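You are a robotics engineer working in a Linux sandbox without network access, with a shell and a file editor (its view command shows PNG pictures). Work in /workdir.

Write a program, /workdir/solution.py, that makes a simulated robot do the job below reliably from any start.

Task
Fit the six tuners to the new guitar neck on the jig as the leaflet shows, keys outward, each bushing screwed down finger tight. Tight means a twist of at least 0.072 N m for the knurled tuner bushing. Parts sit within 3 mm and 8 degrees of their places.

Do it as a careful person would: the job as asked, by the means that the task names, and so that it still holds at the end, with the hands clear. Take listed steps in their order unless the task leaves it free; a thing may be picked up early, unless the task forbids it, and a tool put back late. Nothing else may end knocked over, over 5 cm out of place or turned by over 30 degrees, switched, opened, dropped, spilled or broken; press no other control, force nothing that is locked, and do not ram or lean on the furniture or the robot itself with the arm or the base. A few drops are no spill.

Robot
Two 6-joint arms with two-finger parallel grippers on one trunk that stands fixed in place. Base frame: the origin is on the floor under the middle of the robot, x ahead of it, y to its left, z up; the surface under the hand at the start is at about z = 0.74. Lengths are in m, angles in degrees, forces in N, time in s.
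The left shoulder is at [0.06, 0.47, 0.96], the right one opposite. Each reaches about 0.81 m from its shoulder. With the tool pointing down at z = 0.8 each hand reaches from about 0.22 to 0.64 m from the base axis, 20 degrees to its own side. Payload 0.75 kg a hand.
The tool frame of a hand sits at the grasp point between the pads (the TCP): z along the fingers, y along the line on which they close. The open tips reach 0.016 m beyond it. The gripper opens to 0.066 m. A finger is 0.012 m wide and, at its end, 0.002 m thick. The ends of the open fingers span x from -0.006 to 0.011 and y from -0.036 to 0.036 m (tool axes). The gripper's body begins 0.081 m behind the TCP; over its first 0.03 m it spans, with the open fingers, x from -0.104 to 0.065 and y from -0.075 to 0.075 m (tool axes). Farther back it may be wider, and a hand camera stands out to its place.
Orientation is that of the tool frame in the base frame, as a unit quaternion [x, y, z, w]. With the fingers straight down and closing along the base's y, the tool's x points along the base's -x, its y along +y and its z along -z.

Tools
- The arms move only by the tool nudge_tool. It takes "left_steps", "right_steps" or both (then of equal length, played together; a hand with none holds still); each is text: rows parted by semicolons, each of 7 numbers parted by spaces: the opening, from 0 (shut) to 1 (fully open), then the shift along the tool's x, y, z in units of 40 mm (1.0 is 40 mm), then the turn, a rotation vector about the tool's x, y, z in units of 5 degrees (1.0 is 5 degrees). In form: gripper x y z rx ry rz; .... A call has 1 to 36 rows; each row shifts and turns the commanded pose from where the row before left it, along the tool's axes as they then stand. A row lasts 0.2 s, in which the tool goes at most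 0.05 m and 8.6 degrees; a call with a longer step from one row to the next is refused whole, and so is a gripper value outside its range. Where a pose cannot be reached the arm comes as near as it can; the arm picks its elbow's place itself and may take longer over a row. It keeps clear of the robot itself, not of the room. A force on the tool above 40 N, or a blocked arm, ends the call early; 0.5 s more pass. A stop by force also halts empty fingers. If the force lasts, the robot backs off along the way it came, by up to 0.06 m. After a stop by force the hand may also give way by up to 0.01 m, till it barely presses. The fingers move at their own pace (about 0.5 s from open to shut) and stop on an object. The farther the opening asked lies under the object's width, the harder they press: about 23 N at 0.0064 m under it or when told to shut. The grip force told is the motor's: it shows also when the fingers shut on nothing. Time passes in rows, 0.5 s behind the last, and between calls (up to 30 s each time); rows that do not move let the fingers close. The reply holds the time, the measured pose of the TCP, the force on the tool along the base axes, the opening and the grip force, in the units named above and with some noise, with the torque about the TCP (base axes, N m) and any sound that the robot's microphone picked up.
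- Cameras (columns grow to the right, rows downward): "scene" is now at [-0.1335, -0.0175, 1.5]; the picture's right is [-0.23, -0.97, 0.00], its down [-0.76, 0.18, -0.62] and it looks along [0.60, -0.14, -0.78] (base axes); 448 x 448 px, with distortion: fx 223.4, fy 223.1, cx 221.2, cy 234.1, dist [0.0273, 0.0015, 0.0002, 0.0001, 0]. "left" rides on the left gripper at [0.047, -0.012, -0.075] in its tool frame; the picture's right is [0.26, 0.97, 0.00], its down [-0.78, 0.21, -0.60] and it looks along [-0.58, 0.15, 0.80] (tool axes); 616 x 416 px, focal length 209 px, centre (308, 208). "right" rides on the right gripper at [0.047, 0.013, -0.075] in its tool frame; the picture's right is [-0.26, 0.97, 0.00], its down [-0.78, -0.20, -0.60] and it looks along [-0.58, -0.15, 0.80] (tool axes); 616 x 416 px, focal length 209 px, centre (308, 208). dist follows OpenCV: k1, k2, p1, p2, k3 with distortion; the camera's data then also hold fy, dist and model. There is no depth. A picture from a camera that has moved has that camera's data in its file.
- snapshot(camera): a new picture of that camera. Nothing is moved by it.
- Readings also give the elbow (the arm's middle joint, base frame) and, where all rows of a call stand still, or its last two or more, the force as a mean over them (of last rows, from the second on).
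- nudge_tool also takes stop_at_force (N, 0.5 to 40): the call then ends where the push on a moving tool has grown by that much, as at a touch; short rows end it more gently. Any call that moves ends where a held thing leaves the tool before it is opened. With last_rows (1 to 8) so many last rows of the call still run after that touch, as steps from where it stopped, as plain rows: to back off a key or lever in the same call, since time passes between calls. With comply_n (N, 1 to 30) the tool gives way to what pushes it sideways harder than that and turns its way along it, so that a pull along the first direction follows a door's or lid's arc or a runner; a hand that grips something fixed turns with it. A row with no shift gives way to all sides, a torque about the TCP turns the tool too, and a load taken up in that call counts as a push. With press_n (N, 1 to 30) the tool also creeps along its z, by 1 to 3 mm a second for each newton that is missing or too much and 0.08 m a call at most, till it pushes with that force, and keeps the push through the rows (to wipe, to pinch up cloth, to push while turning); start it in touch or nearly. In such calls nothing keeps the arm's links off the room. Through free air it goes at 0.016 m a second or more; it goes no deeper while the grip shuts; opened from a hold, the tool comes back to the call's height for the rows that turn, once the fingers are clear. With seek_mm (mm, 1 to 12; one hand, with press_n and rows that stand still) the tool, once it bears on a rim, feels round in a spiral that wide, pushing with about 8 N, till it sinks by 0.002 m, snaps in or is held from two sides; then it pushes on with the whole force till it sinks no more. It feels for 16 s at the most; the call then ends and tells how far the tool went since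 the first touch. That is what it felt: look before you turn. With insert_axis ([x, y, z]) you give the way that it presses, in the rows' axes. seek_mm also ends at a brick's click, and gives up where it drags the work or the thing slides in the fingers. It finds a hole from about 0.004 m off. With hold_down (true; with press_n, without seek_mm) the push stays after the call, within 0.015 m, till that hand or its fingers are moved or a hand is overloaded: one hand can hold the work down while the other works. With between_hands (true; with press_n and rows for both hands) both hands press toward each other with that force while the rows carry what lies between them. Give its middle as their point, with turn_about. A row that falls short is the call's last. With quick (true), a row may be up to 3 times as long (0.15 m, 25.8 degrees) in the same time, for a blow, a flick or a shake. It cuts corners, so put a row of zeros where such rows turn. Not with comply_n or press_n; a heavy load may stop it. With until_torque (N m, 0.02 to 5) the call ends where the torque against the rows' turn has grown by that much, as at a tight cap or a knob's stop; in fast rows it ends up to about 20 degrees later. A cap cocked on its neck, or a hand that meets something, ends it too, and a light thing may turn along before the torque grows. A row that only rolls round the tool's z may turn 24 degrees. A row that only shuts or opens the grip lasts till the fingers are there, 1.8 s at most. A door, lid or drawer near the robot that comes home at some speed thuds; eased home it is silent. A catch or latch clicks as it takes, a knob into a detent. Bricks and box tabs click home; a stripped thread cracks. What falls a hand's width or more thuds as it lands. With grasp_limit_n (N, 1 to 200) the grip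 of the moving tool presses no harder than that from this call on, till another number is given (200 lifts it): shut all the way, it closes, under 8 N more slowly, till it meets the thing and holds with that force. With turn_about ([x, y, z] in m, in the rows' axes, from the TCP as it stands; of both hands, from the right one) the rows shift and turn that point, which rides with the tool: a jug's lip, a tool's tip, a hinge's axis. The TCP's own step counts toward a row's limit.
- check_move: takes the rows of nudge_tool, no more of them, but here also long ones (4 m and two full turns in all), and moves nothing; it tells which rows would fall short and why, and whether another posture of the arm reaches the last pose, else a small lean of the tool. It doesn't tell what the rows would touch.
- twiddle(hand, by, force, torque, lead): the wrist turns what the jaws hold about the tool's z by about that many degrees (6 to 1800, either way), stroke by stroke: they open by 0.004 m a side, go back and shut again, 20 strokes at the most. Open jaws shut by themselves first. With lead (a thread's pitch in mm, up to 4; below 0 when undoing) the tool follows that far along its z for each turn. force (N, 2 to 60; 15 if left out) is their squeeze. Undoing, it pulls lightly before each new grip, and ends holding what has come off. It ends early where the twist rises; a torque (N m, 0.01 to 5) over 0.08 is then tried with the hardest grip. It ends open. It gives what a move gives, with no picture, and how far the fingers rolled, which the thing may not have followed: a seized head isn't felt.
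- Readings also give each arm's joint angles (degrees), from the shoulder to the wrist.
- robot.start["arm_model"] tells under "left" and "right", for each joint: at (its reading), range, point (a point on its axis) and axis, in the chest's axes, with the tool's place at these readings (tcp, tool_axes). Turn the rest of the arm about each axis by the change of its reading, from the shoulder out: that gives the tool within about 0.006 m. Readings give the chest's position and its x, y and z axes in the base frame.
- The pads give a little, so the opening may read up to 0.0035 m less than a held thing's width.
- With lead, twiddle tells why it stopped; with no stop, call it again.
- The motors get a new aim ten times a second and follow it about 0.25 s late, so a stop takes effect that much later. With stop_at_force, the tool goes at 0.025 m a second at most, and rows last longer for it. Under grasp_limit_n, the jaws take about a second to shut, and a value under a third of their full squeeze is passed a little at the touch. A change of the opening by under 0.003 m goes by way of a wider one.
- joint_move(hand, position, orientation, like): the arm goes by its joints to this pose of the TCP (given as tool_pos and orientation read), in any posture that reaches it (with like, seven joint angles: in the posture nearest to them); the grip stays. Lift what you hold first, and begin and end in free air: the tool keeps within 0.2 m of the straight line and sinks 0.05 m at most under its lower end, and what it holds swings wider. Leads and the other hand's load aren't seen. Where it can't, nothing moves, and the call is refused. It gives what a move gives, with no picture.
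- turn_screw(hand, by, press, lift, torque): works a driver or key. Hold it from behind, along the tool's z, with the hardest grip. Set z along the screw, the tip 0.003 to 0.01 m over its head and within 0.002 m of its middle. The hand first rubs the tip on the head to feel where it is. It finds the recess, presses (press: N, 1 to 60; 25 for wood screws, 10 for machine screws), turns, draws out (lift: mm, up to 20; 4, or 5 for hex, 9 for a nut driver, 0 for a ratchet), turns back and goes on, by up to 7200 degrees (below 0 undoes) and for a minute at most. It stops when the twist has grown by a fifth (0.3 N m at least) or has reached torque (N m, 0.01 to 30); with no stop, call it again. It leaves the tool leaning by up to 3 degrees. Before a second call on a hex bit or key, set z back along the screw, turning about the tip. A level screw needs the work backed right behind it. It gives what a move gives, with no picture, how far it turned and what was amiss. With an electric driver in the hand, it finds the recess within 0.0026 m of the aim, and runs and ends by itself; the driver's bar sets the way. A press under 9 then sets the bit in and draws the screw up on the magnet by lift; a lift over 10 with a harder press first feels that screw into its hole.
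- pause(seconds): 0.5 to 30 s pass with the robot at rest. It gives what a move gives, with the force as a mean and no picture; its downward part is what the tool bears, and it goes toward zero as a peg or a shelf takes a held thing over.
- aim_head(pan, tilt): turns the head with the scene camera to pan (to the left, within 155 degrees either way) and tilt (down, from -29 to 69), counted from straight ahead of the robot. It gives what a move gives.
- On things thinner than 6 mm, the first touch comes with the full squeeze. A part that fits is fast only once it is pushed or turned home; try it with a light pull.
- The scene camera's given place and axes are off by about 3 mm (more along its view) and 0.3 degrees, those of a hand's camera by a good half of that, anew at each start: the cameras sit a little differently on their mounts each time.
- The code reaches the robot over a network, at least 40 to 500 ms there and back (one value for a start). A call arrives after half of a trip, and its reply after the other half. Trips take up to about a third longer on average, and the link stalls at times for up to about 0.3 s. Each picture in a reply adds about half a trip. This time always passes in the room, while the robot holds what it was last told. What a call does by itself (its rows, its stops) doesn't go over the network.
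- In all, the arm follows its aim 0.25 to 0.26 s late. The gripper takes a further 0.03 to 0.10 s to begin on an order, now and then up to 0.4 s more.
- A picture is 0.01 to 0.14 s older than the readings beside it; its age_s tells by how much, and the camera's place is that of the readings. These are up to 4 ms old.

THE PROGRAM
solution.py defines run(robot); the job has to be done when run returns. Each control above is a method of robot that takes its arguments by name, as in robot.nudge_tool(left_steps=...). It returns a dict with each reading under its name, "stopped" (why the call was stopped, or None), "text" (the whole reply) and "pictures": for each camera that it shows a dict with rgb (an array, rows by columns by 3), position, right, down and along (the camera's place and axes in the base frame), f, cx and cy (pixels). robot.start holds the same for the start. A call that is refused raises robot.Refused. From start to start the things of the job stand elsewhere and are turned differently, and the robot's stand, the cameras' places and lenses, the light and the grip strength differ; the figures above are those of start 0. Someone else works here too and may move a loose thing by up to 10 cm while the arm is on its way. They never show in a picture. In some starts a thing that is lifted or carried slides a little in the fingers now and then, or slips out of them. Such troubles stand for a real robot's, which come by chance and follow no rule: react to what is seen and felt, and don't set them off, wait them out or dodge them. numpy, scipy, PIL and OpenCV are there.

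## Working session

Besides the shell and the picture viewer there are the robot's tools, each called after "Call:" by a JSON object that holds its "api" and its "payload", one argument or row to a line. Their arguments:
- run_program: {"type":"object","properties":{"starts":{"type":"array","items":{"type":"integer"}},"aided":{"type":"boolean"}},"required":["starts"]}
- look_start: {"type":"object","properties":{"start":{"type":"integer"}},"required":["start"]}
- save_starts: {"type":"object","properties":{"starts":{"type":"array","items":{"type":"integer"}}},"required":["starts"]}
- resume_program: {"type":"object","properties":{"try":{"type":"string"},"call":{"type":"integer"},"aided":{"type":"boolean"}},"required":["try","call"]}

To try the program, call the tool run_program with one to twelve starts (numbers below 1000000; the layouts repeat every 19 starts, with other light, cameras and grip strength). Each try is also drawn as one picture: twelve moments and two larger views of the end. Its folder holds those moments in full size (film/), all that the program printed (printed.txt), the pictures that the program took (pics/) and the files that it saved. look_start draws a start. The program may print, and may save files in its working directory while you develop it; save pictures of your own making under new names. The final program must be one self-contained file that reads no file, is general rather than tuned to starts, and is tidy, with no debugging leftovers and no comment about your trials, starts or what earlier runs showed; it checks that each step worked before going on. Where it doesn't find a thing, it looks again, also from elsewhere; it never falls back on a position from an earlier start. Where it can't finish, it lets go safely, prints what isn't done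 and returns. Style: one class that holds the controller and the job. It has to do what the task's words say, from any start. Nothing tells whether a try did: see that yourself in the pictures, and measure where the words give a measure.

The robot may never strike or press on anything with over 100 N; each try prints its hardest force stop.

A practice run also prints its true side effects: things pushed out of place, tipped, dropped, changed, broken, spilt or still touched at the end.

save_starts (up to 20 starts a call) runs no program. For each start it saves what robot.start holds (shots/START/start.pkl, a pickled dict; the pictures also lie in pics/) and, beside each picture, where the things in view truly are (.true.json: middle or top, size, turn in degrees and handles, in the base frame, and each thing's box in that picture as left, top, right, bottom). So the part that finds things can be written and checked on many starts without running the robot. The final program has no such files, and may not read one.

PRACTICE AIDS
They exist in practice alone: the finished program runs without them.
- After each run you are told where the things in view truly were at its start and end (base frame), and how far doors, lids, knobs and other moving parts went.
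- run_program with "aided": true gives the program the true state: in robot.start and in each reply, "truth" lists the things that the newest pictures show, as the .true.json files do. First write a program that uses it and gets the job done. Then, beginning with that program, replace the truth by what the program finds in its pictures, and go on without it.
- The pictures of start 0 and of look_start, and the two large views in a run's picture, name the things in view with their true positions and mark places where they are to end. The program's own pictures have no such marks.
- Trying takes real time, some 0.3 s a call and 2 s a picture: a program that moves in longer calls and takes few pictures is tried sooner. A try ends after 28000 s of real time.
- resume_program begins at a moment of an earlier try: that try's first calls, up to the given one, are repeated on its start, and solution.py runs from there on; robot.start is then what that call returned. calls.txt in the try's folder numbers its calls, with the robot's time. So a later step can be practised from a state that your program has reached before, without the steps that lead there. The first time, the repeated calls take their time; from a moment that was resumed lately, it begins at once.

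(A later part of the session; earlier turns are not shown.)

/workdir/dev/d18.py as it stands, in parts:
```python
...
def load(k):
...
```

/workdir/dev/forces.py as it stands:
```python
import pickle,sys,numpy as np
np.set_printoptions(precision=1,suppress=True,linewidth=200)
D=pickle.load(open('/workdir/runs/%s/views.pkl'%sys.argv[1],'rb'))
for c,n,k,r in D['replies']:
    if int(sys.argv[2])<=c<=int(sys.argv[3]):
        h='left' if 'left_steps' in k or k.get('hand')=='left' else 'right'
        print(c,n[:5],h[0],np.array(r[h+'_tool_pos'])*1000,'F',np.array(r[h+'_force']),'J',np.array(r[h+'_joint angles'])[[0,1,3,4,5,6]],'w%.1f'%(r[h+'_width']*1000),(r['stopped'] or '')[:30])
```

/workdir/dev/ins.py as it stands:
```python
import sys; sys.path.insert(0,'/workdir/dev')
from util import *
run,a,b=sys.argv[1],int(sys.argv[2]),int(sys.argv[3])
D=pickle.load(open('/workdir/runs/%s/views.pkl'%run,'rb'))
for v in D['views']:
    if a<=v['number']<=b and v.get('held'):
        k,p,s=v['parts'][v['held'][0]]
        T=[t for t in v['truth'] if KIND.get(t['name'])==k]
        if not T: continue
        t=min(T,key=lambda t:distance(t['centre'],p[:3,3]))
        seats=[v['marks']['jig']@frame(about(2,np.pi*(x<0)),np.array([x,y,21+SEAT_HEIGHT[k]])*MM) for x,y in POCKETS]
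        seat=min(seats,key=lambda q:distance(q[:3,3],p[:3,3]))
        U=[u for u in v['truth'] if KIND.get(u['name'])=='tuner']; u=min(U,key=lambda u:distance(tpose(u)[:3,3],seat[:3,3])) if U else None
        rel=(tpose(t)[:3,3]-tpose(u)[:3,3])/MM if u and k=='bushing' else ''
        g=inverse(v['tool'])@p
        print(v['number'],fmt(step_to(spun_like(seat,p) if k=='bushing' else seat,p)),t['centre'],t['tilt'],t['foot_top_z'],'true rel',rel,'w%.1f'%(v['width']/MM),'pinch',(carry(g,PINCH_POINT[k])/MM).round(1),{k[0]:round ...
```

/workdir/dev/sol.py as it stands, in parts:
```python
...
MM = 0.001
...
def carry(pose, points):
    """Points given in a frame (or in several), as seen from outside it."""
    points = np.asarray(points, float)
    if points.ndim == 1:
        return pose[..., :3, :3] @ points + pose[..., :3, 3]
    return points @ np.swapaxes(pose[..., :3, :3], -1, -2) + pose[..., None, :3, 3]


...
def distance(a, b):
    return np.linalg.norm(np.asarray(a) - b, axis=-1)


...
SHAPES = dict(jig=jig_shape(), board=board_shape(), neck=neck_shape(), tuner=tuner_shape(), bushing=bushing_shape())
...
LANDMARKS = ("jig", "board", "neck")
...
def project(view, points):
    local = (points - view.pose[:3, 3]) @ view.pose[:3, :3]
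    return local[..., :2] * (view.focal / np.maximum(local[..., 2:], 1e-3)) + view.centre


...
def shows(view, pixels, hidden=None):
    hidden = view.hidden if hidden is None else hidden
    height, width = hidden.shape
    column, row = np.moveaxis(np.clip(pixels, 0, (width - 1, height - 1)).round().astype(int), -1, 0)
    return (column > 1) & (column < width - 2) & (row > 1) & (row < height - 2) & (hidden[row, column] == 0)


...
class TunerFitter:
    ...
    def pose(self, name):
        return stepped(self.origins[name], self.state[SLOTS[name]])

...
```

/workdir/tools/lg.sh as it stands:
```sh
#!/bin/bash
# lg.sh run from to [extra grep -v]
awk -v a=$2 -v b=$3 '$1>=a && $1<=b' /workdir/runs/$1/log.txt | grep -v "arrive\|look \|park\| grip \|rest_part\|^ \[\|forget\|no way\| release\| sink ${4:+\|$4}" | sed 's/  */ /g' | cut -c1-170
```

```bash
cd /workdir; awk '$1>=228 && $1<=282' runs/022_start70/log.txt | grep -v "rest_part\|^ \[\|forget\|no way" | sed 's/  */ /g' | cut -c1-150
```

```text
 228 455 952 look 76 right j0.89 n0.86 0.2s
 229 455 953 look 77 left f0.95 n0.74 j0.91 0.3s
 229 455 953 watch_neck 1 -> None [-0.4 -0.3 37.7 0.8 -0.3 40.2] hold (0.7 -0.4 1.8 | 5.9 0.0 0.1) [0.545, -0.288, 0.819] yaw -90.0 tilt 0 z [0.803, 0
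 229 455 953 sink_neck 22
 229 455 953 sink right 0.01695
 231 457 956 look 78 right j0.76 n0.87 0.7s
 232 457 958 look 79 left f0.90 j0.93 n0.75 0.2s
 232 457 958 watch_neck 1 -> None [-0.3 -1.3 20.2 -0.2 -1.3 23.8] hold (0.4 -0.4 1.7 | 5.9 0.1 0.1) [0.545, -0.289, 0.802] yaw -90.0 tilt 1 z [0.786, 
 232 457 958 align_neck 14 0.001
 234 460 960 arrive right [ 550 -309 798]/6 -> [ 0.3 -0.4 0.2] 
 235 460 962 look 80 right j0.65 n0.84 0.8s
 236 460 964 look 81 left f0.88 j0.91 n0.72 0.3s
 236 460 964 watch_neck 1 -> None [ 0.3 -0.3 13.8 0.4 -0.3 14.3] hold (0.2 -0.4 1.9 | 5.9 0.1 0.1) [0.545, -0.288, 0.794] yaw -90.0 tilt 0 z [0.779, 0
 236 460 964 sink_neck -3
 236 460 964 sink right 0.01703
 238 463 967 look 82 right j0.92 n0.80 0.5s
 239 463 969 look 83 left f0.87 j0.93 n0.74 0.3s
 239 463 969 watch_neck 1 -> None [ 0.6 -0.7 1.3 -0.1 -0.7 0.2] hold (0.4 -0.7 1.9 | 5.8 -0.1 0.0) [0.545, -0.288, 0.781] yaw -90.0 tilt 0 z [0.767, 0
 240 465 971 grip right 0.066 -> True width 66.1 force 0.0
 241 466 972 check_neck
 242 466 973 look 84 left f0.88 n0.71 j0.95 0.2s
 242 466 974 seated tuner@[ 527 -101 760]/0 view84 -> [ 525 -101 761]/180 fit 0.77 (0.2 1.1 -0.2 | 0.0 0.0 0.0) truth [0.507, -0.102, 0.781] yaw 90.0 
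 242 466 974 seated tuner@[574 -16 760]/0 view84 -> [573 -18 761]/180 fit 0.68 (0.1 0.4 -0.0 | 0.0 0.0 0.0) truth [0.583, -0.018, 0.781] yaw -91.0 til
 242 466 974 park left
 245 476 982 look 85 right f0.95 n0.85 j0.92 0.6s
 245 476 982 CHECKPOINT 245 call 245
 245 476 982 fit_one bushing 0
 245 476 1018 route bushing@[314 100 756]/180 [573 -19 786]/180 -> leg(right n2 c6.8 [ 394 -205 768]/39) 21.7s
 245 476 1018 pick bushing@[314 100 756]/180 leg(right n2 c6.8 [ 394 -205 768]/39) [573 -19 786]/180
 247 506 1040 look 86 right f0.93 j0.46 b0.85 n0.61 0.9s
 247 506 1040 sight right bushing@[317 100 755]/180 -> 0.002878 [317 100 755]/0 truth [0.309, 0.1, 0.747] yaw -99.0 tilt 180 z [0.74, 0.755]
 248 508 1042 grip right 0.0282 -> True width 27.8 force 0.0
 250 510 1043 arrive right [311 96 765]/51 -> [0.4 2.2 4.8] 
 252 512 1044 arrive right [311 96 765]/51 -> [0. 0.3 0.6] 
 252 512 1045 sink right 0.008418
 253 512 1045 CHECKPOINT 253 call 253
 253 512 1045 fit_one bushing 0
 253 512 1068 route bushing@[317 100 755]/180 [589 -22 786]/180 -> leg(right n2 c8.0 [ 394 -203 765]/50) 16.7s
 253 512 1068 pick bushing@[317 100 755]/180 leg(right n2 c8.0 [ 394 -203 765]/50) [589 -22 786]/180
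 255 534 1083 look 87 right f0.87 b0.98 0.1s
 255 534 1083 sight right bushing@[315 101 755]/180 -> 0.002561 [315 101 755]/0 truth [0.309, 0.1, 0.747] yaw -99.0 tilt 180 z [0.74, 0.755]
 256 536 1085 grip right 0.0282 -> True width 28.0 force 0.0
 258 538 1086 arrive right [315 97 768]/40 -> [ 0.3 -0.5 -0.1] 
 258 538 1086 sink right 0.00775
 260 540 1088 grip right 0 -> True width 14.2 force 20.2
 262 541 1091 look 88 right b0.98 0.1s
 262 541 1091 measure_grip right view88 2 -> 0.8249 pinch [ 8.6 -0.1 15.2] axis [64.8 0.7 76.1]
 262 541 1108 route bushing@[315 101 755]/180 [589 -22 786]/180 right -> leg(right n2 c4.8 [ 382 -181 767]/35) 10.0s
 262 541 1108 set_down right leg(right n2 c4.8 [ 382 -181 767]/35)
 264 556 1125 look 89 right j0.16 0.5s
 264 556 1125 measure_grip right view89 1 -> 0.6939 pinch [ 9. -0.1 14.4] axis [64.8 -1.5 76.2]
 266 559 1127 arrive right [ 384 -180 772]/34 -> [-0.4 1.3 0.8] 
 266 559 1127 sink right 0.005806
 267 560 1128 release right
 268 561 1130 grip right 0.0282 -> True width 28.3 force 0.5
 269 562 1131 route bushing@[ 386 -182 760]/90 [589 -22 786]/180 -> leg(right n1 c2.6 [584 -25 809]/46) 0.1s
 269 562 1131 pick bushing@[ 386 -182 760]/90 leg(right n1 c2.6 [584 -25 809]/46) [589 -22 786]/180
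 271 570 1138 look 90 right f0.95 j0.34 0.4s
 271 570 1138 sight right bushing@[ 383 -177 756]/70 -> 0.00957 [ 383 -177 756]/110 truth [0.381, -0.183, 0.759] yaw 155.0 tilt 68 z [0.747, 0.77]
 271 570 1138 route bushing@[ 383 -177 756]/70 [589 -22 786]/180 -> leg(right n1 c2.0 [584 -25 809]/46) 0.1s
 273 573 1141 look 91 right f0.96 j0.31 0.4s
 273 573 1141 sight right bushing@[ 383 -177 755]/70 -> 0.0008784 [ 383 -177 755]/110 truth [0.381, -0.183, 0.759] yaw 155.0 tilt 68 z [0.747, 0.77]
 274 575 1142 grip right 0.0282 -> True width 28.0 force 0.0
 276 577 1144 arrive right [ 392 -194 778]/24 -> [ 0.7 -0.2 -0.1] 
 276 577 1144 sink right 0.007655
 278 579 1145 grip right 0 -> True width 14.2 force 19.9
 280 580 1147 look 92 right 0.0s
 280 580 1147 measure_grip right view92 2 -> 0.7384 pinch [ 5. 0.1 11.4] axis [-70.3 0.4 -71.1]
 280 580 1148 route bushing@[ 383 -177 755]/70 [589 -22 786]/180 right -> leg(right n1 c0.1 [586 -24 809]/45) 0.1s
 280 580 1148 insert right [586 -24 809]/45 0
 282 585 1155 look 93 right b0.97 n0.73 0.7s
 282 585 1155 measure_grip right view93 1 -> 0.8919 pinch [ 4.9 0.1 11.6] axis [-69.5 0.5 -71.9]
```

```bash
cd /workdir/dev; cat util.py; for r in "61 0 999" ; do set -- $r; grep -n "look" ../runs/022_start$1/log.txt | awk '$2>=220 && $2<=420' | head -3; done; python ins.py 022_start61 75 125 | cut -c1-220
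```

```text
from sol import *
import sol,pickle,json,time
np.set_printoptions(precision=3,suppress=True,linewidth=200)
KIND={'machine head tuner':'tuner','knurled tuner bushing':'bushing','tuner jig':'jig','tuner board':'board','new guitar neck':'neck'}
def truth0(k):
    out={}
    for f in ('scene','left','right'):
        for t in json.load(open(f'/workdir/shots/{k}/pics/000_{f}.true.json'))['things']: out[(t['name'],tuple(t['centre']))]=t
    return list(out.values())
def tpose(t):
    k=KIND[t['name']]; R=about(2,(t['yaw']+90)*DEG); c=np.array(t['centre'],float)
    if k in('jig','board'):
        if R[1,1]<0: R=R@about(2,np.pi)
        return frame(R,[c[0],c[1],TABLE])
    if k=='neck':
        if R[1,1]<0: R=R@about(2,np.pi)
        return frame(R,c+R@[0,.2703,0]+[0,0,t['foot_top_z'][0]-c[2]])
    if k=='tuner': return frame(R,c-R@[.0135,0,0]+[0,0,t['foot_top_z'][0]-c[2]])
    return frame(R,[c[0],c[1],t['foot_top_z'][0]])
def fmt(s): return '(%s mm | %s deg)'%(' '.join('%.1f'%(x/MM) for x in s[:3]),' '.join('%.2f'%(x/DEG) for x in s[3:]))
def draw(view,items,scale=2,crop=None):
    im=cv2.resize(view.image.clip(0,255).astype(np.uint8),None,fx=scale,fy=scale,interpolation=cv2.INTER_CUBIC)
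    for body,pose,col in items:
        e=outline(body,carry(inverse(pose),view.pose[:3,3])); px=project(view,carry(pose,e.points)); ok=shows(view,px) if col!=(0,255,255) else shows(view,px,0*view.hidden)
        for u in (px[ok]+.5)*scale-.5: cv2.circle(im,(int(u[0]*8),int(u[1]*8)),6,col,-1,shift=3)
    if crop is not None:
        c,h=crop; x,y=((np.array(c)+.5)*scale).astype(int); h=int(h*scale)
        im=cv2.copyMakeBorder(im,2*h,2*h,2*h,2*h,cv2.BORDER_CONSTANT); x=np.clip(x,-h,im.shape[1]-3*h); y=np.clip(y,-h,im.shape[0]-3*h); im=im[y+h:y+3*h,x+h:x+3*h]
    return im
def grid(ims,cols,out='/tmp/m.png'):
    h=max(i.shape[0] for i in ims);w=max(i.shape[1] for i in ims)
    W=np.zeros((h*((len(ims)+cols-1)//cols),w*cols,3),np.uint8)
    for k,i in enumerate(ims): W[k//cols*h:k//cols*h+i.shape[0],k%cols*w:k%cols*w+i.shape[1]]=i
    cv2.imwrite(out,W[...,::-1])
class Fake:
    def __init__(s,start): s.start=start; s.now=start
    def snapshot(s,camera): return s.now
import glob
class Run:
    def __init__(s,run):
        s.D=pickle.load(open(f'/workdir/runs/{run}/views.pkl','rb')); s.views={v['number']:v for v in s.D['views']}; s.replies=s.D['replies']
        s.files=sorted((f for f in glob.glob(f'/workdir/runs/{run}/pics/*.png') if not f.split('/')[-1].startswith('000')),key=lambda f:int(f.split('/')[-1].split('_')[0]))
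        s.files=s.files[len(s.files)-len(s.views):] if len(s.files)>len(s.views) else s.files
    def view(s,n,grow=4):
        d=s.views[n]; im=cv2.imread(s.files[n-1])[...,::-1].astype(np.float32)
        v=Record(image=im,hidden=np.zeros(im.shape[:2],np.uint8),**d)
        if v.camera in HANDS: v.fingers=finger_shape(v.width); paint(v.hidden,v,v.fingers.blocks,v.tool,1,grow=grow)
        return v
    def show(s,n,scale=2,crop=None,plain=False):
        v=s.view(n); items=[]
        if not plain and hasattr(v,'marks'):
            items=[(SHAPES[k],p,(255,0,255)) for k,p in v.marks.items()]+[(SHAPES[k],p,(0,255,0) if i in v.held else (255,0,0)) for i,(k,p,seat) in enumerate(v.parts)]
        im=draw(v,items,scale,crop); cv2.putText(im,str(n),(4,16),0,.6,(255,255,0),2); return im
239: 220  459  895    look 78 left b1.00 0.1s
243: 222  466  904    look 79 left n0.76 b0.99 0.2s
245: 223  466  906    look 80 left n0.77 b0.99 0.2s
75 (-61.8 91.3 -12.5 mm | 89.47 -0.07 -0.00 deg) [0.507, 0.117, 0.768] 90 [0.757, 0.779] true rel [-111.5   85.    -4. ] w13.7 pinch [ 5.2  1.  16. ] {'b': 0.99, 'n': 0.65, 'j': 0.83}
76 (-92.0 357.6 -16.4 mm | -64.10 64.98 -0.00 deg) [0.484, 0.396, 0.763] 91 [0.752, 0.774] true rel [-134.5  364.    -9. ] w66.0 pinch [ 4.4 -0.2 15.7] {}
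78 (-93.0 358.3 -12.2 mm | -67.26 69.27 -0.00 deg) [0.484, 0.398, 0.768] 90 [0.757, 0.778] true rel [-134.5  366.    -4. ] w13.7 pinch [ 3.2 -0.2 15.2] {'b': 1.0}
80 (-4.5 -3.1 33.2 mm | -2.24 -6.64 0.00 deg) [0.611, 0.03, 0.821] 7 [0.812, 0.829] true rel [-7.5 -2.  51. ] w13.7 pinch [ 3.7  0.7 14.4] {'n': 0.77, 'b': 0.99}
81 (0.8 -1.4 21.6 mm | -0.23 -0.82 0.00 deg) [0.616, 0.031, 0.809] 1 [0.801, 0.817] true rel [-3.5 -1.  40. ] w13.7 pinch [ 3.1  0.8 14.5] {'n': 0.71, 'b': 0.99}
83 (-0.9 -0.2 29.9 mm | -0.48 -0.44 0.00 deg) [0.615, 0.033, 0.817] 1 [0.81, 0.825] true rel [-4.5  1.  49. ] w13.7 pinch [ 3.   0.5 14.7] {'n': 0.69, 'b': 0.99}
84 (1.0 -1.5 21.6 mm | -0.11 -1.27 0.00 deg) [0.617, 0.031, 0.809] 1 [0.801, 0.817] true rel [-2.5 -1.  40. ] w13.7 pinch [ 3.5  0.7 14. ] {'n': 0.72, 'b': 0.99}
86 (1.0 -1.6 29.8 mm | -0.21 -0.63 0.00 deg) [0.617, 0.031, 0.818] 1 [0.81, 0.825] true rel [-2.5 -1.  49. ] w13.7 pinch [ 3.6  0.5 14.6] {'n': 0.73, 'b': 0.99}
87 (0.6 -1.4 21.5 mm | 0.08 -0.28 0.00 deg) [0.617, 0.031, 0.809] 1 [0.801, 0.817] true rel [-2.5 -1.  40. ] w13.7 pinch [ 3.6  0.6 14.1] {'n': 0.71, 'b': 1.0}
89 (-0.3 -1.0 28.3 mm | 0.45 0.11 -0.00 deg) [0.616, 0.031, 0.816] 2 [0.809, 0.824] true rel [-3.5 -1.  48. ] w13.7 pinch [ 3.8  0.9 14.8] {'n': 0.72, 'b': 0.99}
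90 (0.1 -2.0 21.5 mm | -0.29 -0.88 0.00 deg) [0.617, 0.03, 0.809] 1 [0.801, 0.817] true rel [-2.5 -2.  40. ] w13.7 pinch [ 3.6  0.6 13.9] {'n': 0.71, 'b': 1.0}
92 (-0.2 -0.7 24.8 mm | 0.44 0.28 -0.00 deg) [0.616, 0.031, 0.814] 2 [0.806, 0.822] true rel [-3.5 -1.  45. ] w13.7 pinch [ 4.9  0.9 15.1] {'n': 0.69, 'b': 0.98}
93 (-0.0 -1.1 21.7 mm | -0.37 -0.36 0.00 deg) [0.617, 0.031, 0.809] 2 [0.801, 0.817] true rel [-2.5 -1.  40. ] w13.7 pinch [ 3.6  0.6 13.7] {'n': 0.72, 'b': 0.99}
95 (-0.9 -2.8 27.7 mm | -0.54 0.09 0.00 deg) [0.615, 0.029, 0.816] 2 [0.808, 0.824] true rel [-4.5 -3.  47. ] w13.7 pinch [ 3.7  1.  14.8] {'n': 0.69, 'b': 0.99}
96 (-0.3 -0.7 21.7 mm | -0.02 0.26 -0.00 deg) [0.617, 0.031, 0.809] 1 [0.801, 0.817] true rel [-2.5 -1.  40. ] w13.7 pinch [ 3.6  0.9 13.8] {'n': 0.71, 'b': 0.97}
98 (-0.3 -0.7 30.0 mm | -0.23 -0.11 0.00 deg) [0.616, 0.032, 0.817] 2 [0.81, 0.825] true rel [-3.5  0.  49. ] w13.7 pinch [ 3.1  0.3 14.5] {'n': 0.71, 'b': 0.99}
99 (1.4 -0.7 21.7 mm | 0.08 -0.87 0.00 deg) [0.618, 0.032, 0.809] 1 [0.801, 0.816] true rel [-1.5  0.  40. ] w13.7 pinch [ 3.2  0.5 13.8] {'n': 0.72, 'b': 0.99}
101 (2.0 0.1 25.9 mm | 0.19 0.02 -0.00 deg) [0.618, 0.032, 0.814] 2 [0.806, 0.822] true rel [-0.5  0.  45. ] w13.7 pinch [ 4.1  0.8 14.9] {'n': 0.72, 'b': 0.98}
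102 (1.5 -2.2 21.9 mm | -0.43 -0.36 0.00 deg) [0.618, 0.03, 0.809] 2 [0.801, 0.817] true rel [-0.5 -2.  40. ] w13.7 pinch [ 3.3  0.7 13.6] {'n': 0.71, 'b': 0.99}
107 (15.7 254.8 -5.1 mm | 0.31 0.37 -0.00 deg) [0.634, 0.287, 0.782] 0 [0.774, 0.789] true rel [ 15.5 255.   13. ] w14.2 pinch [ 2.7  0.1 14.5] {'b': 1.0}
109 (-2.6 -0.7 28.1 mm | -0.10 0.35 -0.00 deg) [0.614, 0.032, 0.815] 1 [0.808, 0.823] true rel [-4.5  0.  47. ] w14.2 pinch [ 2.9  0.6 14.5] {'j': 0.66, 'n': 0.7, 'b': 0.99}
110 (0.6 -0.4 21.4 mm | 0.11 -0.68 0.00 deg) [0.617, 0.032, 0.809] 0 [0.801, 0.816] true rel [-1.5  0.  40. ] w14.2 pinch [ 3.   1.  14.6] {'j': 0.63, 'n': 0.68}
112 (0.7 -1.8 27.2 mm | 0.12 0.03 -0.00 deg) [0.617, 0.03, 0.816] 0 [0.809, 0.824] true rel [-1.5 -2.  48. ] w14.2 pinch [ 3.8  0.7 15.8] {'n': 0.72}
113 (-0.1 -1.5 21.5 mm | -0.14 -0.68 0.00 deg) [0.616, 0.031, 0.809] 0 [0.801, 0.816] true rel [-2.5 -1.  40. ] w14.2 pinch [ 2.9  0.5 14.5] {'j': 0.6, 'n': 0.68, 'b': 0.99}
115 (0.1 -1.5 27.0 mm | -0.00 0.03 -0.00 deg) [0.617, 0.03, 0.817] 0 [0.81, 0.825] true rel [-1.5 -2.  49. ] w14.2 pinch [ 5.2  1.  16.2] {'n': 0.72}
116 (0.4 -1.5 21.3 mm | -0.13 -0.78 0.00 deg) [0.617, 0.031, 0.809] 0 [0.801, 0.816] true rel [-1.5 -1.  40. ] w14.2 pinch [ 3.   0.9 14.6] {'j': 0.62, 'n': 0.69}
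118 (-0.6 -0.8 28.6 mm | -0.01 -0.12 0.00 deg) [0.616, 0.031, 0.817] 0 [0.81, 0.825] true rel [-2.502 -1.236 49.   ] w14.2 pinch [ 3.5  1.  15.5] {'n': 0.71, 'b': 0.99}
119 (-0.6 0.5 21.4 mm | 0.28 0.07 -0.00 deg) [0.616, 0.032, 0.809] 0 [0.801, 0.816] true rel [-3.502 -0.236 40.   ] w14.2 pinch [ 3.2  0.8 14.2] {'j': 0.62, 'n': 0.68, 'b': 0.99}
121 (-1.0 -0.3 27.2 mm | 0.42 0.07 -0.00 deg) [0.616, 0.032, 0.816] 0 [0.809, 0.824] true rel [-3.502 -0.236 48.   ] w14.2 pinch [ 3.9  1.  15.7] {'j': 0.73, 'n': 0.71, 'b': 0.99}
122 (0.7 -1.2 21.4 mm | -0.11 -0.53 0.00 deg) [0.617, 0.031, 0.809] 0 [0.801, 0.816] true rel [-2.502 -1.236 40.   ] w14.2 pinch [ 3.   0.8 14.4] {'j': 0.64, 'n': 0.67}
124 (-0.1 -3.1 33.3 mm | -0.46 -0.46 0.00 deg) [0.617, 0.029, 0.821] 1 [0.814, 0.829] true rel [-2.502 -3.236 53.   ] w14.2 pinch [ 3.2  0.7 15.2] {'n': 0.71}
125 (0.8 -1.6 21.5 mm | 0.10 -0.47 0.00 deg) [0.618, 0.031, 0.809] 0 [0.801, 0.816] true rel [-1.502 -1.236 40.   ] w14.2 pinch [ 2.9  0.5 14.4] {'j': 0.55, 'n': 0.68}
```

```bash
cd /workdir/dev; cat > t20.py <<'E'
from util import *
import sys
rows=[]
for k in (57,61,63,64,65,66,67,69,70,72,73,74):
    D=pickle.load(open('/workdir/runs/022_start%d/views.pkl'%k,'rb')); last=None
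    for v in D['views']:
        if v['camera']=='scene' or 'marks' not in v: continue
        V=Record(hidden=np.zeros((416,616),np.uint8),**v)
        for n,a in v['agreement'].items():
            if n=='fingers': continue
            P=carry(v['marks'][n],SHAPES[n].points); s=shows(V,project(V,P))
            if s.any(): rows.append((k,v['number'],n,a,s.mean(),np.median(distance(P[s],V.pose[:3,3]))))
        if last is not None and v['number']>12:
            for n in ('jig','board'):
                d=distance(carry(v['marks'][n],[0,.2*(n=='jig'),0]),carry(last['marks'][n],[0,.2*(n=='jig'),0]))
                if d>3*MM: print(k,v['number'],n,'jump %.1f'%(d/MM),[(r[2],round(r[3],2),round(r[4],2),round(r[5],2)) for r in rows if r[:2]==(k,v['number'])])
        last=v
for n in LANDMARKS:
    R=np.array([r[3:] for r in rows if r[2]==n])
    for lo,hi in((0,.06),(.06,.12),(.12,.2),(.2,.35),(.35,.6),(.6,1.1)):
        m=(R[:,1]>=lo)&(R[:,1]<hi)
        if m.any(): print(n,lo,hi,m.sum(),'fit pct',np.percentile(R[m,0],(5,25,50,75,95)).round(2),'dist',np.percentile(R[m,2],(5,50,95)).round(2))
E
python t20.py
```

```text
61 142 jig jump 4.3 [('jig', 0.27, np.float64(0.87), np.float64(0.16)), ('neck', 0.85, np.float64(0.51), np.float64(0.16))]
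61 143 jig jump 4.9 [('jig', 0.18, np.float64(0.85), np.float64(0.16)), ('neck', 0.85, np.float64(0.51), np.float64(0.16)), ('board', 0.99, np.float64(0.24), np.float64(0.28))]
61 144 jig jump 3.9 [('jig', 0.28, np.float64(0.88), np.float64(0.16)), ('neck', 0.85, np.float64(0.52), np.float64(0.16)), ('board', 0.98, np.float64(0.25), np.float64(0.29))]
65 75 jig jump 3.6 [('neck', 0.74, np.float64(0.39), np.float64(0.22)), ('jig', 0.83, np.float64(0.88), np.float64(0.25))]
66 148 jig jump 7.5 [('jig', 0.7, np.float64(0.91), np.float64(0.26)), ('neck', 0.92, np.float64(0.88), np.float64(0.45))]
70 86 jig jump 17.4 [('jig', 0.46, np.float64(0.85), np.float64(0.38)), ('board', 0.85, np.float64(1.0), np.float64(0.31)), ('neck', 0.61, np.float64(0.35), np.float64(0.37))]
70 86 board jump 3.3 [('jig', 0.46, np.float64(0.85), np.float64(0.38)), ('board', 0.85, np.float64(1.0), np.float64(0.31)), ('neck', 0.61, np.float64(0.35), np.float64(0.37))]
70 94 jig jump 16.4 [('board', 0.98, np.float64(0.35), np.float64(0.26)), ('neck', 0.75, np.float64(0.17), np.float64(0.11))]
70 107 jig jump 4.7 [('jig', 0.1, np.float64(0.89), np.float64(0.16)), ('neck', 0.8, np.float64(0.47), np.float64(0.15)), ('board', 0.94, np.float64(0.35), np.float64(0.3))]
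72 39 jig jump 4.5 [('board', 0.98, np.float64(1.0), np.float64(0.32)), ('neck', 0.87, np.float64(0.19), np.float64(0.17)), ('jig', 0.85, np.float64(0.88), np.float64(0.31))]
72 43 jig jump 4.9 [('jig', 0.68, np.float64(0.54), np.float64(0.11)), ('board', 0.99, np.float64(0.52), np.float64(0.27))]
72 91 jig jump 5.0 [('jig', 0.08, np.float64(0.89), np.float64(0.16)), ('neck', 0.81, np.float64(0.55), np.float64(0.16)), ('board', 1.0, np.float64(0.18), np.float64(0.27))]
73 51 jig jump 5.1 [('jig', 0.59, np.float64(0.39), np.float64(0.33)), ('board', 0.98, np.float64(0.09), np.float64(0.13)), ('neck', 0.84, np.float64(1.0), np.float64(0.46))]
73 54 jig jump 6.0 [('jig', 0.75, np.float64(0.93), np.float64(0.15))]
73 110 jig jump 3.5 [('board', 0.98, np.float64(1.0), np.float64(0.36)), ('neck', 0.84, np.float64(0.42), np.float64(0.32))]
73 112 jig jump 3.7 [('jig', 0.55, np.float64(0.86), np.float64(0.18)), ('board', 0.99, np.float64(0.71), np.float64(0.38)), ('neck', 0.74, np.float64(0.42), np.float64(0.16))]
73 115 board jump 3.3 [('jig', 0.63, np.float64(0.86), np.float64(0.18)), ('neck', 0.76, np.float64(0.42), np.float64(0.15)), ('board', 0.98, np.float64(0.7), np.float64(0.37))]
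73 129 board jump 9.6 [('jig', 0.65, np.float64(0.86), np.float64(0.18)), ('neck', 0.84, np.float64(0.42), np.float64(0.16)), ('board', 0.99, np.float64(0.71), np.float64(0.38))]
73 133 jig jump 3.9 [('jig', 0.27, np.float64(0.81), np.float64(0.16)), ('neck', 0.8, np.float64(0.54), np.float64(0.16))]
73 134 jig jump 4.1 [('jig', 0.21, np.float64(0.8), np.float64(0.16)), ('neck', 0.83, np.float64(0.54), np.float64(0.16))]
74 53 jig jump 5.8 [('board', 0.99, np.float64(1.0), np.float64(0.29)), ('jig', 0.8, np.float64(0.04), np.float64(0.32))]
74 55 jig jump 5.6 [('jig', 0.75, np.float64(0.82), np.float64(0.14)), ('board', 0.98, np.float64(0.12), np.float64(0.16))]
74 107 jig jump 5.0 [('jig', 0.06, np.float64(0.87), np.float64(0.16)), ('neck', 0.84, np.float64(0.48), np.float64(0.16)), ('board', 0.99, np.float64(0.31), np.float64(0.3))]
jig 0 0.06 13 fit pct [0.81 0.83 0.9  0.9  0.93] dist [0.18 0.2  0.27]
jig 0.06 0.12 8 fit pct [0.32 0.61 0.73 0.79 0.84] dist [0.18 0.22 0.32]
jig 0.12 0.2 8 fit pct [0.46 0.54 0.69 0.75 0.79] dist [0.21 0.27 0.33]
jig 0.2 0.35 19 fit pct [0.56 0.69 0.74 0.78 0.8 ] dist [0.21 0.26 0.38]
jig 0.35 0.6 54 fit pct [0.57 0.66 0.72 0.76 0.82] dist [0.11 0.25 0.34]
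jig 0.6 1.1 754 fit pct [0.51 0.69 0.75 0.83 0.93] dist [0.14 0.25 0.44]
board 0.06 0.12 23 fit pct [0.97 0.98 0.99 0.99 0.99] dist [0.15 0.17 0.25]
board 0.12 0.2 40 fit pct [0.88 0.98 0.99 0.99 1.  ] dist [0.13 0.18 0.26]
board 0.2 0.35 105 fit pct [0.91 0.96 0.98 0.99 1.  ] dist [0.13 0.19 0.3 ]
board 0.35 0.6 178 fit pct [0.88 0.96 0.98 0.99 1.  ] dist [0.17 0.26 0.35]
board 0.6 1.1 388 fit pct [0.91 0.95 0.98 0.99 1.  ] dist [0.21 0.29 0.53]
neck 0 0.06 12 fit pct [0.76 0.84 0.87 0.93 0.96] dist [0.13 0.21 0.51]
neck 0.06 0.12 30 fit pct [0.62 0.78 0.81 0.89 0.92] dist [0.16 0.29 0.54]
neck 0.12 0.2 52 fit pct [0.67 0.74 0.82 0.86 0.92] dist [0.12 0.16 0.31]
neck 0.2 0.35 60 fit pct [0.64 0.71 0.75 0.84 0.92] dist [0.12 0.16 0.42]
neck 0.35 0.6 168 fit pct [0.61 0.71 0.78 0.82 0.87] dist [0.15 0.16 0.45]
neck 0.6 1.1 403 fit pct [0.63 0.7  0.75 0.84 0.92] dist [0.23 0.4  0.52]
```

```bash
cd /workdir; tools/lg.sh 022_start64 370 400 | head -40; echo; tools/lg.sh 022_start65 232 262 | head -40; echo; tools/lg.sh 022_start73 232 266 | head -40
```

```text
 373 707 1297 measure_grip left view123 2 -> 0.82 pinch [ 4. -0.2 12.7] axis [-77.4 -0.6 -63.4]
 373 707 1298 route bushing@[467 339 747]/91 [519 -65 786]/180 left -> leg(left n1 c0.4 [513 -61 809]/51) 0.1s
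 373 707 1298 insert left [513 -61 809]/51 0
 375 713 1306 measure_grip left view124 1 -> 0.8505 pinch [ 4. -0.2 12.7] axis [-76.7 -0.5 -64.1]
 376 713 1308 measure_grip left view125 1 -> 0.868 pinch [ 4. -0.2 12.7] axis [-76.8 -0.3 -64. ]
 382 720 1315 measure_grip left view126 1 -> 0.9036 pinch [ 3.9 -0.1 13. ] axis [-76.7 -0.3 -64.2]
 388 726 1324 seated bushing@[519 -65 786]/0 view127 -> [518 -65 782]/180 fit 0.84 (-0.1 -0.1 2.8 | -0.0 0.1 -0.0) truth [0.518, -0.068, 0.789] yaw 143.0 tilt 0 z [0.782,
 388 726 1324 CHECKPOINT 388 call 388
 388 726 1324 fit_one bushing 5
 388 726 1330 CHECKPOINT 388 call 388
 388 726 1330 fit_one bushing 5
 388 726 1340 CHECKPOINT 388 call 388
 388 726 1340 fit_one bushing 5
 388 726 1347 CHECKPOINT 388 call 388
 388 726 1347 fit_one bushing 5
 388 726 1354 CHECKPOINT 388 call 388
 388 726 1354 fit_one bushing 5
 388 726 1355 route bushing@[538 73 752]/0 [ 471 -149 786]/180 -> leg(right n1 c3.0 [ 471 -156 809]/46) 0.3s
 388 726 1355 route bushing@[416 48 752]/0 [ 471 -149 786]/180 -> leg(right n1 c1.1 [ 470 -152 811]/28) 0.3s
 388 726 1356 route bushing@[280 195 740]/0 [ 471 -149 786]/180 -> leg(left n1 c4.5 [ 466 -141 807]/51) 0.4s
 388 726 1356 route bushing@[319 30 752]/0 [ 471 -149 786]/180 -> leg(right n1 c0.7 [ 473 -147 812]/10) 0.4s
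 388 726 1356 pick bushing@[319 30 752]/0 leg(right n1 c0.7 [ 473 -147 812]/10) [ 471 -149 786]/180
 391 766 1384 sight right bushing@[319 31 753]/0 -> 0.001111 [319 31 753]/180 truth [0.319, 0.029, 0.76] yaw -15.0 tilt 0 z [0.752, 0.767]
 400 775 1396 measure_grip right view129 2 -> 0.7814 pinch [ 3.3 -0.2 15.9] axis [-13.8 1.1 -99. ]
 400 775 1396 route bushing@[319 31 753]/0 [ 471 -149 786]/180 right -> leg(right n1 c-0.7 [ 472 -148 814]/8) 0.2s
 400 775 1396 insert right [ 472 -148 814]/8 5

 232 484 987 measure_grip right view76 2 -> 0.6527 pinch [ 1.9 -0.2 13.9] axis [-86.4 -0.8 -50.4]
 232 484 987 route bushing@[ 395 -211 760]/91 [567 -14 786]/180 right -> leg(right n1 c0.8 [556 -15 806]/60) 0.1s
 232 484 987 insert right [556 -15 806]/60 0
 234 491 996 measure_grip right view77 1 -> 0.6945 pinch [ 1.6 -0.2 15. ] axis [-87.2 0.4 -48.9]
 235 491 998 measure_grip right view78 1 -> 0.7176 pinch [ 1.2 -0.2 15.4] axis [-86.5 0.8 -50.2]
 243 499 1008 measure_grip right view79 1 -> 0.7362 pinch [ 1. -0.3 16.1] axis [-87.1 0.1 -49.2]
 253 509 1023 seated bushing@[575 -10 786]/3 view80 -> None fit 0.39 (0.1 -0.1 6.9 | 0.0 0.3 -0.0) truth [0.57, -0.014, 0.805] yaw 34.0 tilt 32 z [0.793, 0.817]
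 255 516 1029 seated bushing@[575 -10 786]/3 view81 -> None fit 0.34 (-1.0 0.4 1.9 | -0.1 -0.4 0.0) truth [0.57, -0.014, 0.805] yaw 34.0 tilt 32 z [0.793, 0.817]
 257 523 1036 seated bushing@[575 -10 786]/3 view82 -> None fit 0.25 (-0.1 -0.3 2.5 | 0.2 -0.1 -0.0) truth [0.57, -0.014, 0.805] yaw 34.0 tilt 32 z [0.793, 0.817]
 257 523 1036 lose bushing@[575 -10 786]/3
 257 523 1036 MISHAP insert a bushing does not sit in its place
 257 523 1036 COMPLAIN a bushing does not sit in its place
 257 523 1036 CHECKPOINT 257 call 257
 257 523 1036 fit_one bushing 0
 259 530 1043 inspect [ 541. -132.5 794.4]

 233 492 979 watch_neck 1 -> None [-1. -0.1 38.5 1.5 -0.1 39.8] hold (-0.6 -0.5 1.7 | 9.4 0.0 0.1) [0.595, -0.237, 0.819] yaw -90.0 tilt 0 z [0.805, 0.834]
 233 492 979 sink_neck 22
 236 493 986 watch_neck 1 -> None [-2.2 0.1 22. 2.1 0.1 23.1] hold (-0.8 -0.2 1.7 | 9.4 -0.1 0.3) [0.595, -0.237, 0.803] yaw -90.0 tilt 0 z [0.788, 0.818]
 236 493 986 align_neck 14 0.001
 242 498 994 watch_neck 1 -> None [-1.3 0.6 13.6 2.4 0.6 15.4] hold (-0.4 -0.3 1.8 | 9.4 -0.1 0.2) [0.595, -0.237, 0.795] yaw -90.0 tilt 0 z [0.779, 0.81]
 246 500 1000 watch_neck 1 -> None [ 1. -0.1 14.6 0.6 -0.1 14.1] hold (-0.6 -0.4 1.7 | 9.4 -0.0 0.2) [0.596, -0.238, 0.795] yaw -90.0 tilt 0 z [0.78, 0.809]
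 246 500 1000 sink_neck -3
 249 502 1005 watch_neck 1 -> None [0.4 0.2 1.2 0.7 0.2 0.3] hold (-0.8 0.2 1.6 | 9.4 0.1 0.3) [0.596, -0.237, 0.781] yaw -90.0 tilt 0 z [0.767, 0.795]
 251 505 1008 check_neck
 252 505 1010 seated tuner@[571 -55 761]/0 view92 -> [569 -55 761]/180 fit 0.72 (0.8 0.7 -0.1 | 0.0 0.0 0.0) truth [0.558, -0.052, 0.781] yaw 90.0 tilt 0 z [0.761, 0.801]
 252 505 1010 seated tuner@[619 29 761]/0 view92 -> [617 28 761]/180 fit 0.63 (-0.3 0.2 -0.1 | 0.0 0.0 0.0) truth [0.632, 0.032, 0.781] yaw -90.0 tilt 0 z [0.761, 0.801]
 255 516 1020 CHECKPOINT 255 call 255
 255 516 1020 fit_one bushing 0
 255 516 1049 route bushing@[441 322 756]/180 [617 28 786]/180 -> leg(left n2 c7.1 [360 175 755]/39) 16.5s
 255 516 1049 pick bushing@[441 322 756]/180 leg(left n2 c7.1 [360 175 755]/39) [617 28 786]/180
 258 542 1067 sight left bushing@[437 318 755]/180 -> 0.005757 [437 318 755]/0 truth [0.433, 0.322, 0.748] yaw 79.0 tilt 179 z [0.74, 0.755]
 258 542 1089 route bushing@[437 318 755]/180 [617 28 786]/180 -> leg(left n2 c7.7 [359 174 755]/39) 15.4s
 260 562 1102 lose bushing@[437 318 755]/180
 260 562 1102 MISHAP sight a bushing is not where it was
 260 562 1102 COMPLAIN a bushing is not where it was
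 260 562 1102 CHECKPOINT 260 call 260
 260 562 1103 fit_one bushing 0
 262 566 1108 inspect [386.2 312.3 747. ]
 266 572 1120 recognise [view97 view98] tuner [386.2 312.3 747. ] -> [[410 296 763]/98 0.3241] 
 266 572 1121 recognise [view97 view98] bushing [386.2 312.3 747. ] -> [[386 312 756]/0 0.8309] 
 266 572 1138 route bushing@[386 312 756]/180 [617 28 786]/180 -> leg(left n2 c7.4 [370 193 754]/44) 14.9s
 266 572 1138 pick bushing@[386 312 756]/180 leg(left n2 c7.4 [370 193 754]/44) [617 28 786]/180
```

```bash
cd /workdir/dev; cat > t21.py <<'E'
from util import *
import sys,re
for run in sys.argv[1:]:
    D=pickle.load(open('/workdir/runs/%s/views.pkl'%run,'rb')); last=None; out=[]
    S=[int(l.split()[0]) for l in open('/workdir/runs/%s/log.txt'%run) if ' stroke ' in l and '->' in l]
    for v in D['views']:
        J=[t for t in v.get('truth') or [] if t['name']=='tuner jig']
        if not J: continue
        c=(tuple(J[0]['centre'][:2]),J[0]['yaw'])
        if c!=last: out.append('v%d/s%d:%s/%s'%(v['number'],sum(s<=v['call'] for s in S),c[0],c[1]))
        last=c
    print(run,' '.join(out))
E
python t21.py 022_start57 022_start61 022_start63 022_start64 022_start65 022_start67 022_start69 022_start70 022_start72 022_start73 022_start74; python strokes.py 022_start61 | head -22 | cut -c1-150;  python strokes.py 022_start73 | head -16 | cut -c1-150
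```

```text
022_start57 v1/s0:(0.545, -0.275)/-90.0
022_start61 v1/s0:(0.595, -0.225)/-90.0 v142/s27:(0.592, -0.226)/-89.0 v143/s31:(0.59, -0.226)/-89.0 v144/s31:(0.588, -0.227)/-88.0 v146/s55:(0.587, -0.226)/-88.0
022_start63 v1/s0:(0.595, -0.225)/-90.0
022_start64 v1/s0:(0.495, -0.325)/-90.0
022_start65 v1/s0:(0.545, -0.275)/-90.0 v103/s12:(0.544, -0.275)/-90.0
022_start67 v1/s0:(0.545, -0.325)/-90.0
022_start69 v2/s0:(0.545, -0.175)/-90.0 v95/s23:(0.543, -0.176)/-90.0
022_start70 v1/s0:(0.545, -0.275)/-90.0 v106/s19:(0.544, -0.275)/-90.0 v107/s22:(0.542, -0.275)/-89.0 v108/s25:(0.54, -0.276)/-89.0 v109/s28:(0.539, -0.277)/-88.0 v110/s31:(0.538, -0.277)/-88.0 v111/s43:(0.537, -0.277)/-88.0 v112/s55:(0.538, -0.277)/-88.0
022_start72 v1/s0:(0.545, -0.275)/-90.0 v91/s15:(0.543, -0.275)/-90.0 v92/s18:(0.542, -0.276)/-89.0 v93/s21:(0.541, -0.276)/-89.0 v94/s24:(0.541, -0.277)/-89.0 v95/s27:(0.54, -0.278)/-89.0 v96/s39:(0.539, -0.28)/-88.0
022_start73 v1/s0:(0.595, -0.225)/-90.0 v133/s23:(0.592, -0.226)/-89.0 v134/s24:(0.59, -0.226)/-89.0 v135/s25:(0.589, -0.227)/-88.0
022_start74 v1/s0:(0.545, -0.225)/-90.0 v107/s16:(0.543, -0.226)/-89.0 v108/s16:(0.542, -0.226)/-89.0 v110/s40:(0.541, -0.226)/-89.0
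022_start61
425 deg   63 true    0 lean 35 w 13.7/33 dq [ 0.27 -0.04 -1.39 -0.34  0.41  0.24] tq [ 0.24 -0.02  0.11] move [ 1.3 -0.3 -0.7]
428 deg   63 true   62 lean 35 w 14.0/33 dq [ 0.14 -0.57 -0.95 -0.35 -0.12  0.06] tq [0.2  0.08 0.05] move [ 0.9  0.2 -1.3]
431 deg   63 true   64 lean 35 w 13.6/33 dq [ 0.21 -0.3  -1.17 -0.27  0.27  0.07] tq [0.29 0.03 0.08] move [ 0.1 -1.5 -2. ]
434 deg   63 true   63 lean 35 w 13.5/33 dq [ 0.28 -0.23 -1.09 -0.37  0.47  0.49] tq [0.27 0.02 0.08] move [ 0.7 -1.  -0.6]
437 deg   63 true   63 lean 35 w 14.0/33 dq [ 0.18 -0.32 -1.42 -0.19  0.65 -0.3 ] tq [ 0.34 -0.1   0.11] move [ 0.1 -0.7 -3.4]
440 deg   63 true   63 lean 35 w 13.7/33 dq [ 0.2  -0.24 -1.29 -0.19  0.53  0.02] tq [ 0.24 -0.01  0.11] move [ 0.1  0.  -0.5]
443 deg   63 true   63 lean 35 w 13.9/33 dq [ 0.27 -0.22 -1.69 -0.41  0.84  0.13] tq [ 0.31 -0.12  0.07] move [-0.1  0.2  0.3]
449 deg   63 true   63 lean 35 w 13.9/33 dq [ 0.35 -0.28 -1.04 -0.66  0.47  0.23] tq [ 0.36 -0.08  0.05] move [ 2.2 -0.5 -1.7]
452 deg   63 true   62 lean 36 w 13.4/33 dq [ 0.38 -0.14 -1.33 -0.17  0.96  0.05] tq [ 0.3  -0.1   0.12] move [ 1.9 -0.5 -0.4]
455 deg   63 true   61 lean 35 w 13.9/33 dq [ 0.27 -0.76 -0.36 -0.19  0.11  0.16] tq [ 0.24 -0.04  0.1 ] move [ 2.3 -0.8 -0.8]
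458 deg   64 true   63 lean 35 w 13.6/33 dq [ 0.25 -0.3  -1.23 -0.09  0.73 -0.32] tq [ 0.34 -0.08  0.08] move [ 2.1 -0.6 -0.2]
461 deg   63 true   62 lean 35 w 14.0/33 dq [ 0.25 -0.22 -1.38 -0.1   0.83 -0.21] tq [ 0.35 -0.08  0.07] move [ 0.8 -0.7 -0.8]
464 deg   63 true   62 lean 35 w 14.1/33 dq [ 0.23 -0.31 -1.05 -0.02  0.57 -0.19] tq [ 0.28 -0.01  0.07] move [ 1.6 -0.1 -0.4]
467 deg   63 true   63 lean 35 w 13.6/33 dq [ 0.35 -0.13 -1.44 -0.53  0.87  0.32] tq [ 0.35 -0.15  0.05] move [ 1.2 -1.1 -1. ]
473 deg   63 true   62 lean 36 w 14.1/33 dq [ 0.22  0.   -1.48  0.08  0.93 -0.19] tq [ 0.3  -0.07  0.1 ] move [1.2 0.1 0. ]
476 deg   63 true   63 lean 35 w 13.9/34 dq [ 0.22 -0.5  -0.97 -0.33  0.4   0.23] tq [ 0.32 -0.05  0.1 ] move [0.2 3.  0.5]
479 deg   63 true   62 lean 35 w 13.9/32 dq [ 0.22 -0.22 -1.48 -0.26  0.79  0.34] tq [ 0.25 -0.04  0.13] move [ 2.  -0.1 -0.2]
482 deg   63 true   35 lean 36 w 13.7/33 dq [ 0.23  0.02 -1.69 -0.06  0.9   0.56] tq [ 0.29 -0.04  0.24] move [ 0.9  0.4 -0.1]
485 deg    0 true    6 lean 36 w 0.2/26 dq [ 0.64  0.04 -0.84  0.12  1.05 -0.23] tq [ 0.27 -0.05  0.08] move [ 6.  -0.7  5.7]
488 deg   62 true    1 lean 36 w 12.3/33 dq [ 0.31 -0.15 -1.13  0.02  0.86  0.57] tq [ 0.21 -0.1   0.16] move [ 1.8 -0.1  0.8]
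491 deg   63 true    1 lean 36 w 12.4/33 dq [ 0.39 -0.65 -0.54 -0.18  0.35  0.19] tq [ 0.32 -0.05  0.18] move [3.6 1.9 1.6]
022_start73Traceback (most recent call last):
  File "/workdir/dev/strokes.py", line 28, in <module>
    for s in table(run):
             ~~~~~^^^^^
  File "/workdir/dev/strokes.py", line 21, in table
    c=int(m.group(1)); h,T,r,k=C[c]; j=read_joints(r,h); dq=(backward(h,T)-j)/DEG
                               ~^^^
KeyError: 486
```

```bash
cd /workdir/dev; python ins.py 022_start65 76 80 | cut -c1-220; awk '$1>=234 && $1<=253' ../runs/022_start65/log.txt | sed 's/  */ /g' | cut -c1-150; python forces.py 022_start65 240 252 | cut -c1-200
```

```text
76 (-122.3 -110.2 0.7 mm | -92.19 -23.10 -0.00 deg) [0.393, -0.206, 0.78] 90 [0.769, 0.791] true rel [-127.498 -103.764    8.   ] w13.9 pinch [ 1.6 -0.9 13.4] {'n': 0.72, 'j': 0.93}
78 (0.2 -3.2 29.3 mm | -1.19 0.41 -0.00 deg) [0.564, -0.021, 0.818] 6 [0.809, 0.826] true rel [-5.502 -2.764 48.   ] w13.9 pinch [ 2.4 -0.8 15.1] {'n': 0.79}
79 (0.5 0.7 20.2 mm | 0.49 0.52 0.00 deg) [0.563, -0.018, 0.808] 6 [0.8, 0.817] true rel [-6.502  0.236 39.   ] w65.7 pinch [ 1.5 -0.6 16.2] {'n': 0.81, 'b': 0.98}
 234 491 995 look 77 right n0.77 0.6s
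 234 491 996 measure_grip right view77 1 -> 0.6945 pinch [ 1.6 -0.2 15. ] axis [-87.2 0.4 -48.9]
 235 491 997 look 78 right n0.79 0.2s
 235 491 998 measure_grip right view78 1 -> 0.7176 pinch [ 1.2 -0.2 15.4] axis [-86.5 0.8 -50.2]
 237 494 1001 arrive right [551 -16 826]/60 -> [ 0.3 -1.4 -2. ] 
 239 496 1003 arrive right [551 -16 826]/60 -> [-0.1 -0.8 -0.6] 
 241 498 1005 arrive right [551 -16 826]/60 -> [-0.1 -0.1 -0.6] 
 241 498 1005 sink right 0.008436
 243 499 1008 look 79 right n0.81 b0.98 0.3s
 243 499 1008 measure_grip right view79 1 -> 0.7362 pinch [ 1. -0.3 16.1] axis [-87.1 0.1 -49.2]
 243 499 1008 sink right 0.007
 244 501 1011 sink right 0.007
 245 502 1012 sink right 0.007
 246 503 1013 sink right 0.007
 247 503 1014 sink right 0.007
 248 504 1016 sink right 0.005968
 249 505 1017 release right
 250 506 1019 grip right 0.0264 -> True width 26.4 force 0.2
 252 509 1022 grip right 0.066 -> True width 65.7 force 0.0
 253 509 1023 look 80 right f0.96 n0.77 0.3s
 253 509 1023 seated bushing@[575 -10 786]/3 view80 -> None fit 0.39 (0.1 -0.1 6.9 | 0.0 0.3 -0.0) truth [0.57, -0.014, 0.805] yaw 34.0 tilt 32 z [0.7
240 joint r [546.2  -0.4 837. ] F [ 12.1  17.  -10.1] J [ 55.6  57.2  61.6 -80.   43.8  98.8] w13.9 
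241 joint r [545.5   1.5 832.9] F [ -9.5 -13.4   5.3] J [ 55.8  57.9  61.3 -80.7  43.8  99.8] w13.9 
242 joint r [545.4   2.3 827.7] F [ -9.  -13.8   7.8] J [ 55.8  58.7  60.7 -81.   43.8 100.3] w13.9 
244 joint r [547.    4.  827.5] F [ -9.2 -11.3  10.6] J [ 55.8  59.2  60.2 -82.1  43.8 101.1] w13.9 
245 joint r [549.3   5.5 827.7] F [ -9.7 -12.   14.7] J [ 55.8  59.7  59.5 -82.9  43.8 101.6] w13.9 
246 joint r [550.9   6.8 826.4] F [ -8.7 -12.   16.8] J [ 55.8  60.3  59.  -83.8  43.8 102.1] w13.9 
247 joint r [551.5   6.8 822.2] F [-5.  -4.9 14.9] J [ 55.7  61.   58.7 -84.7  43.7 103.6] w13.9 
248 joint r [553.1   7.6 819.8] F [-5.7 -8.8 18.2] J [ 55.6  61.5  58.4 -85.6  43.3 104.1] w13.9 
249 joint r [554.2   7.1 813.9] F [-4.8 -9.  18.8] J [ 55.5  62.3  58.  -86.1  43.3 104.7] w12.4 
250 nudge r [551.    9.5 809.3] F [-3.3 -5.1 14.3] J [ 55.8  62.7  57.9 -85.9  43.2 104.4] w26.4 
251 nudge r [549.5   8.1 837.8] F [11.2 16.7 -9.1] J [ 55.8  58.7  60.  -83.7  43.3 101.4] w26.4 
252 nudge r [549.4   6.9 837.3] F [ 7.9 10.8 -8.6] J [ 55.8  58.7  60.1 -83.2  43.6 101.2] w65.7 
```

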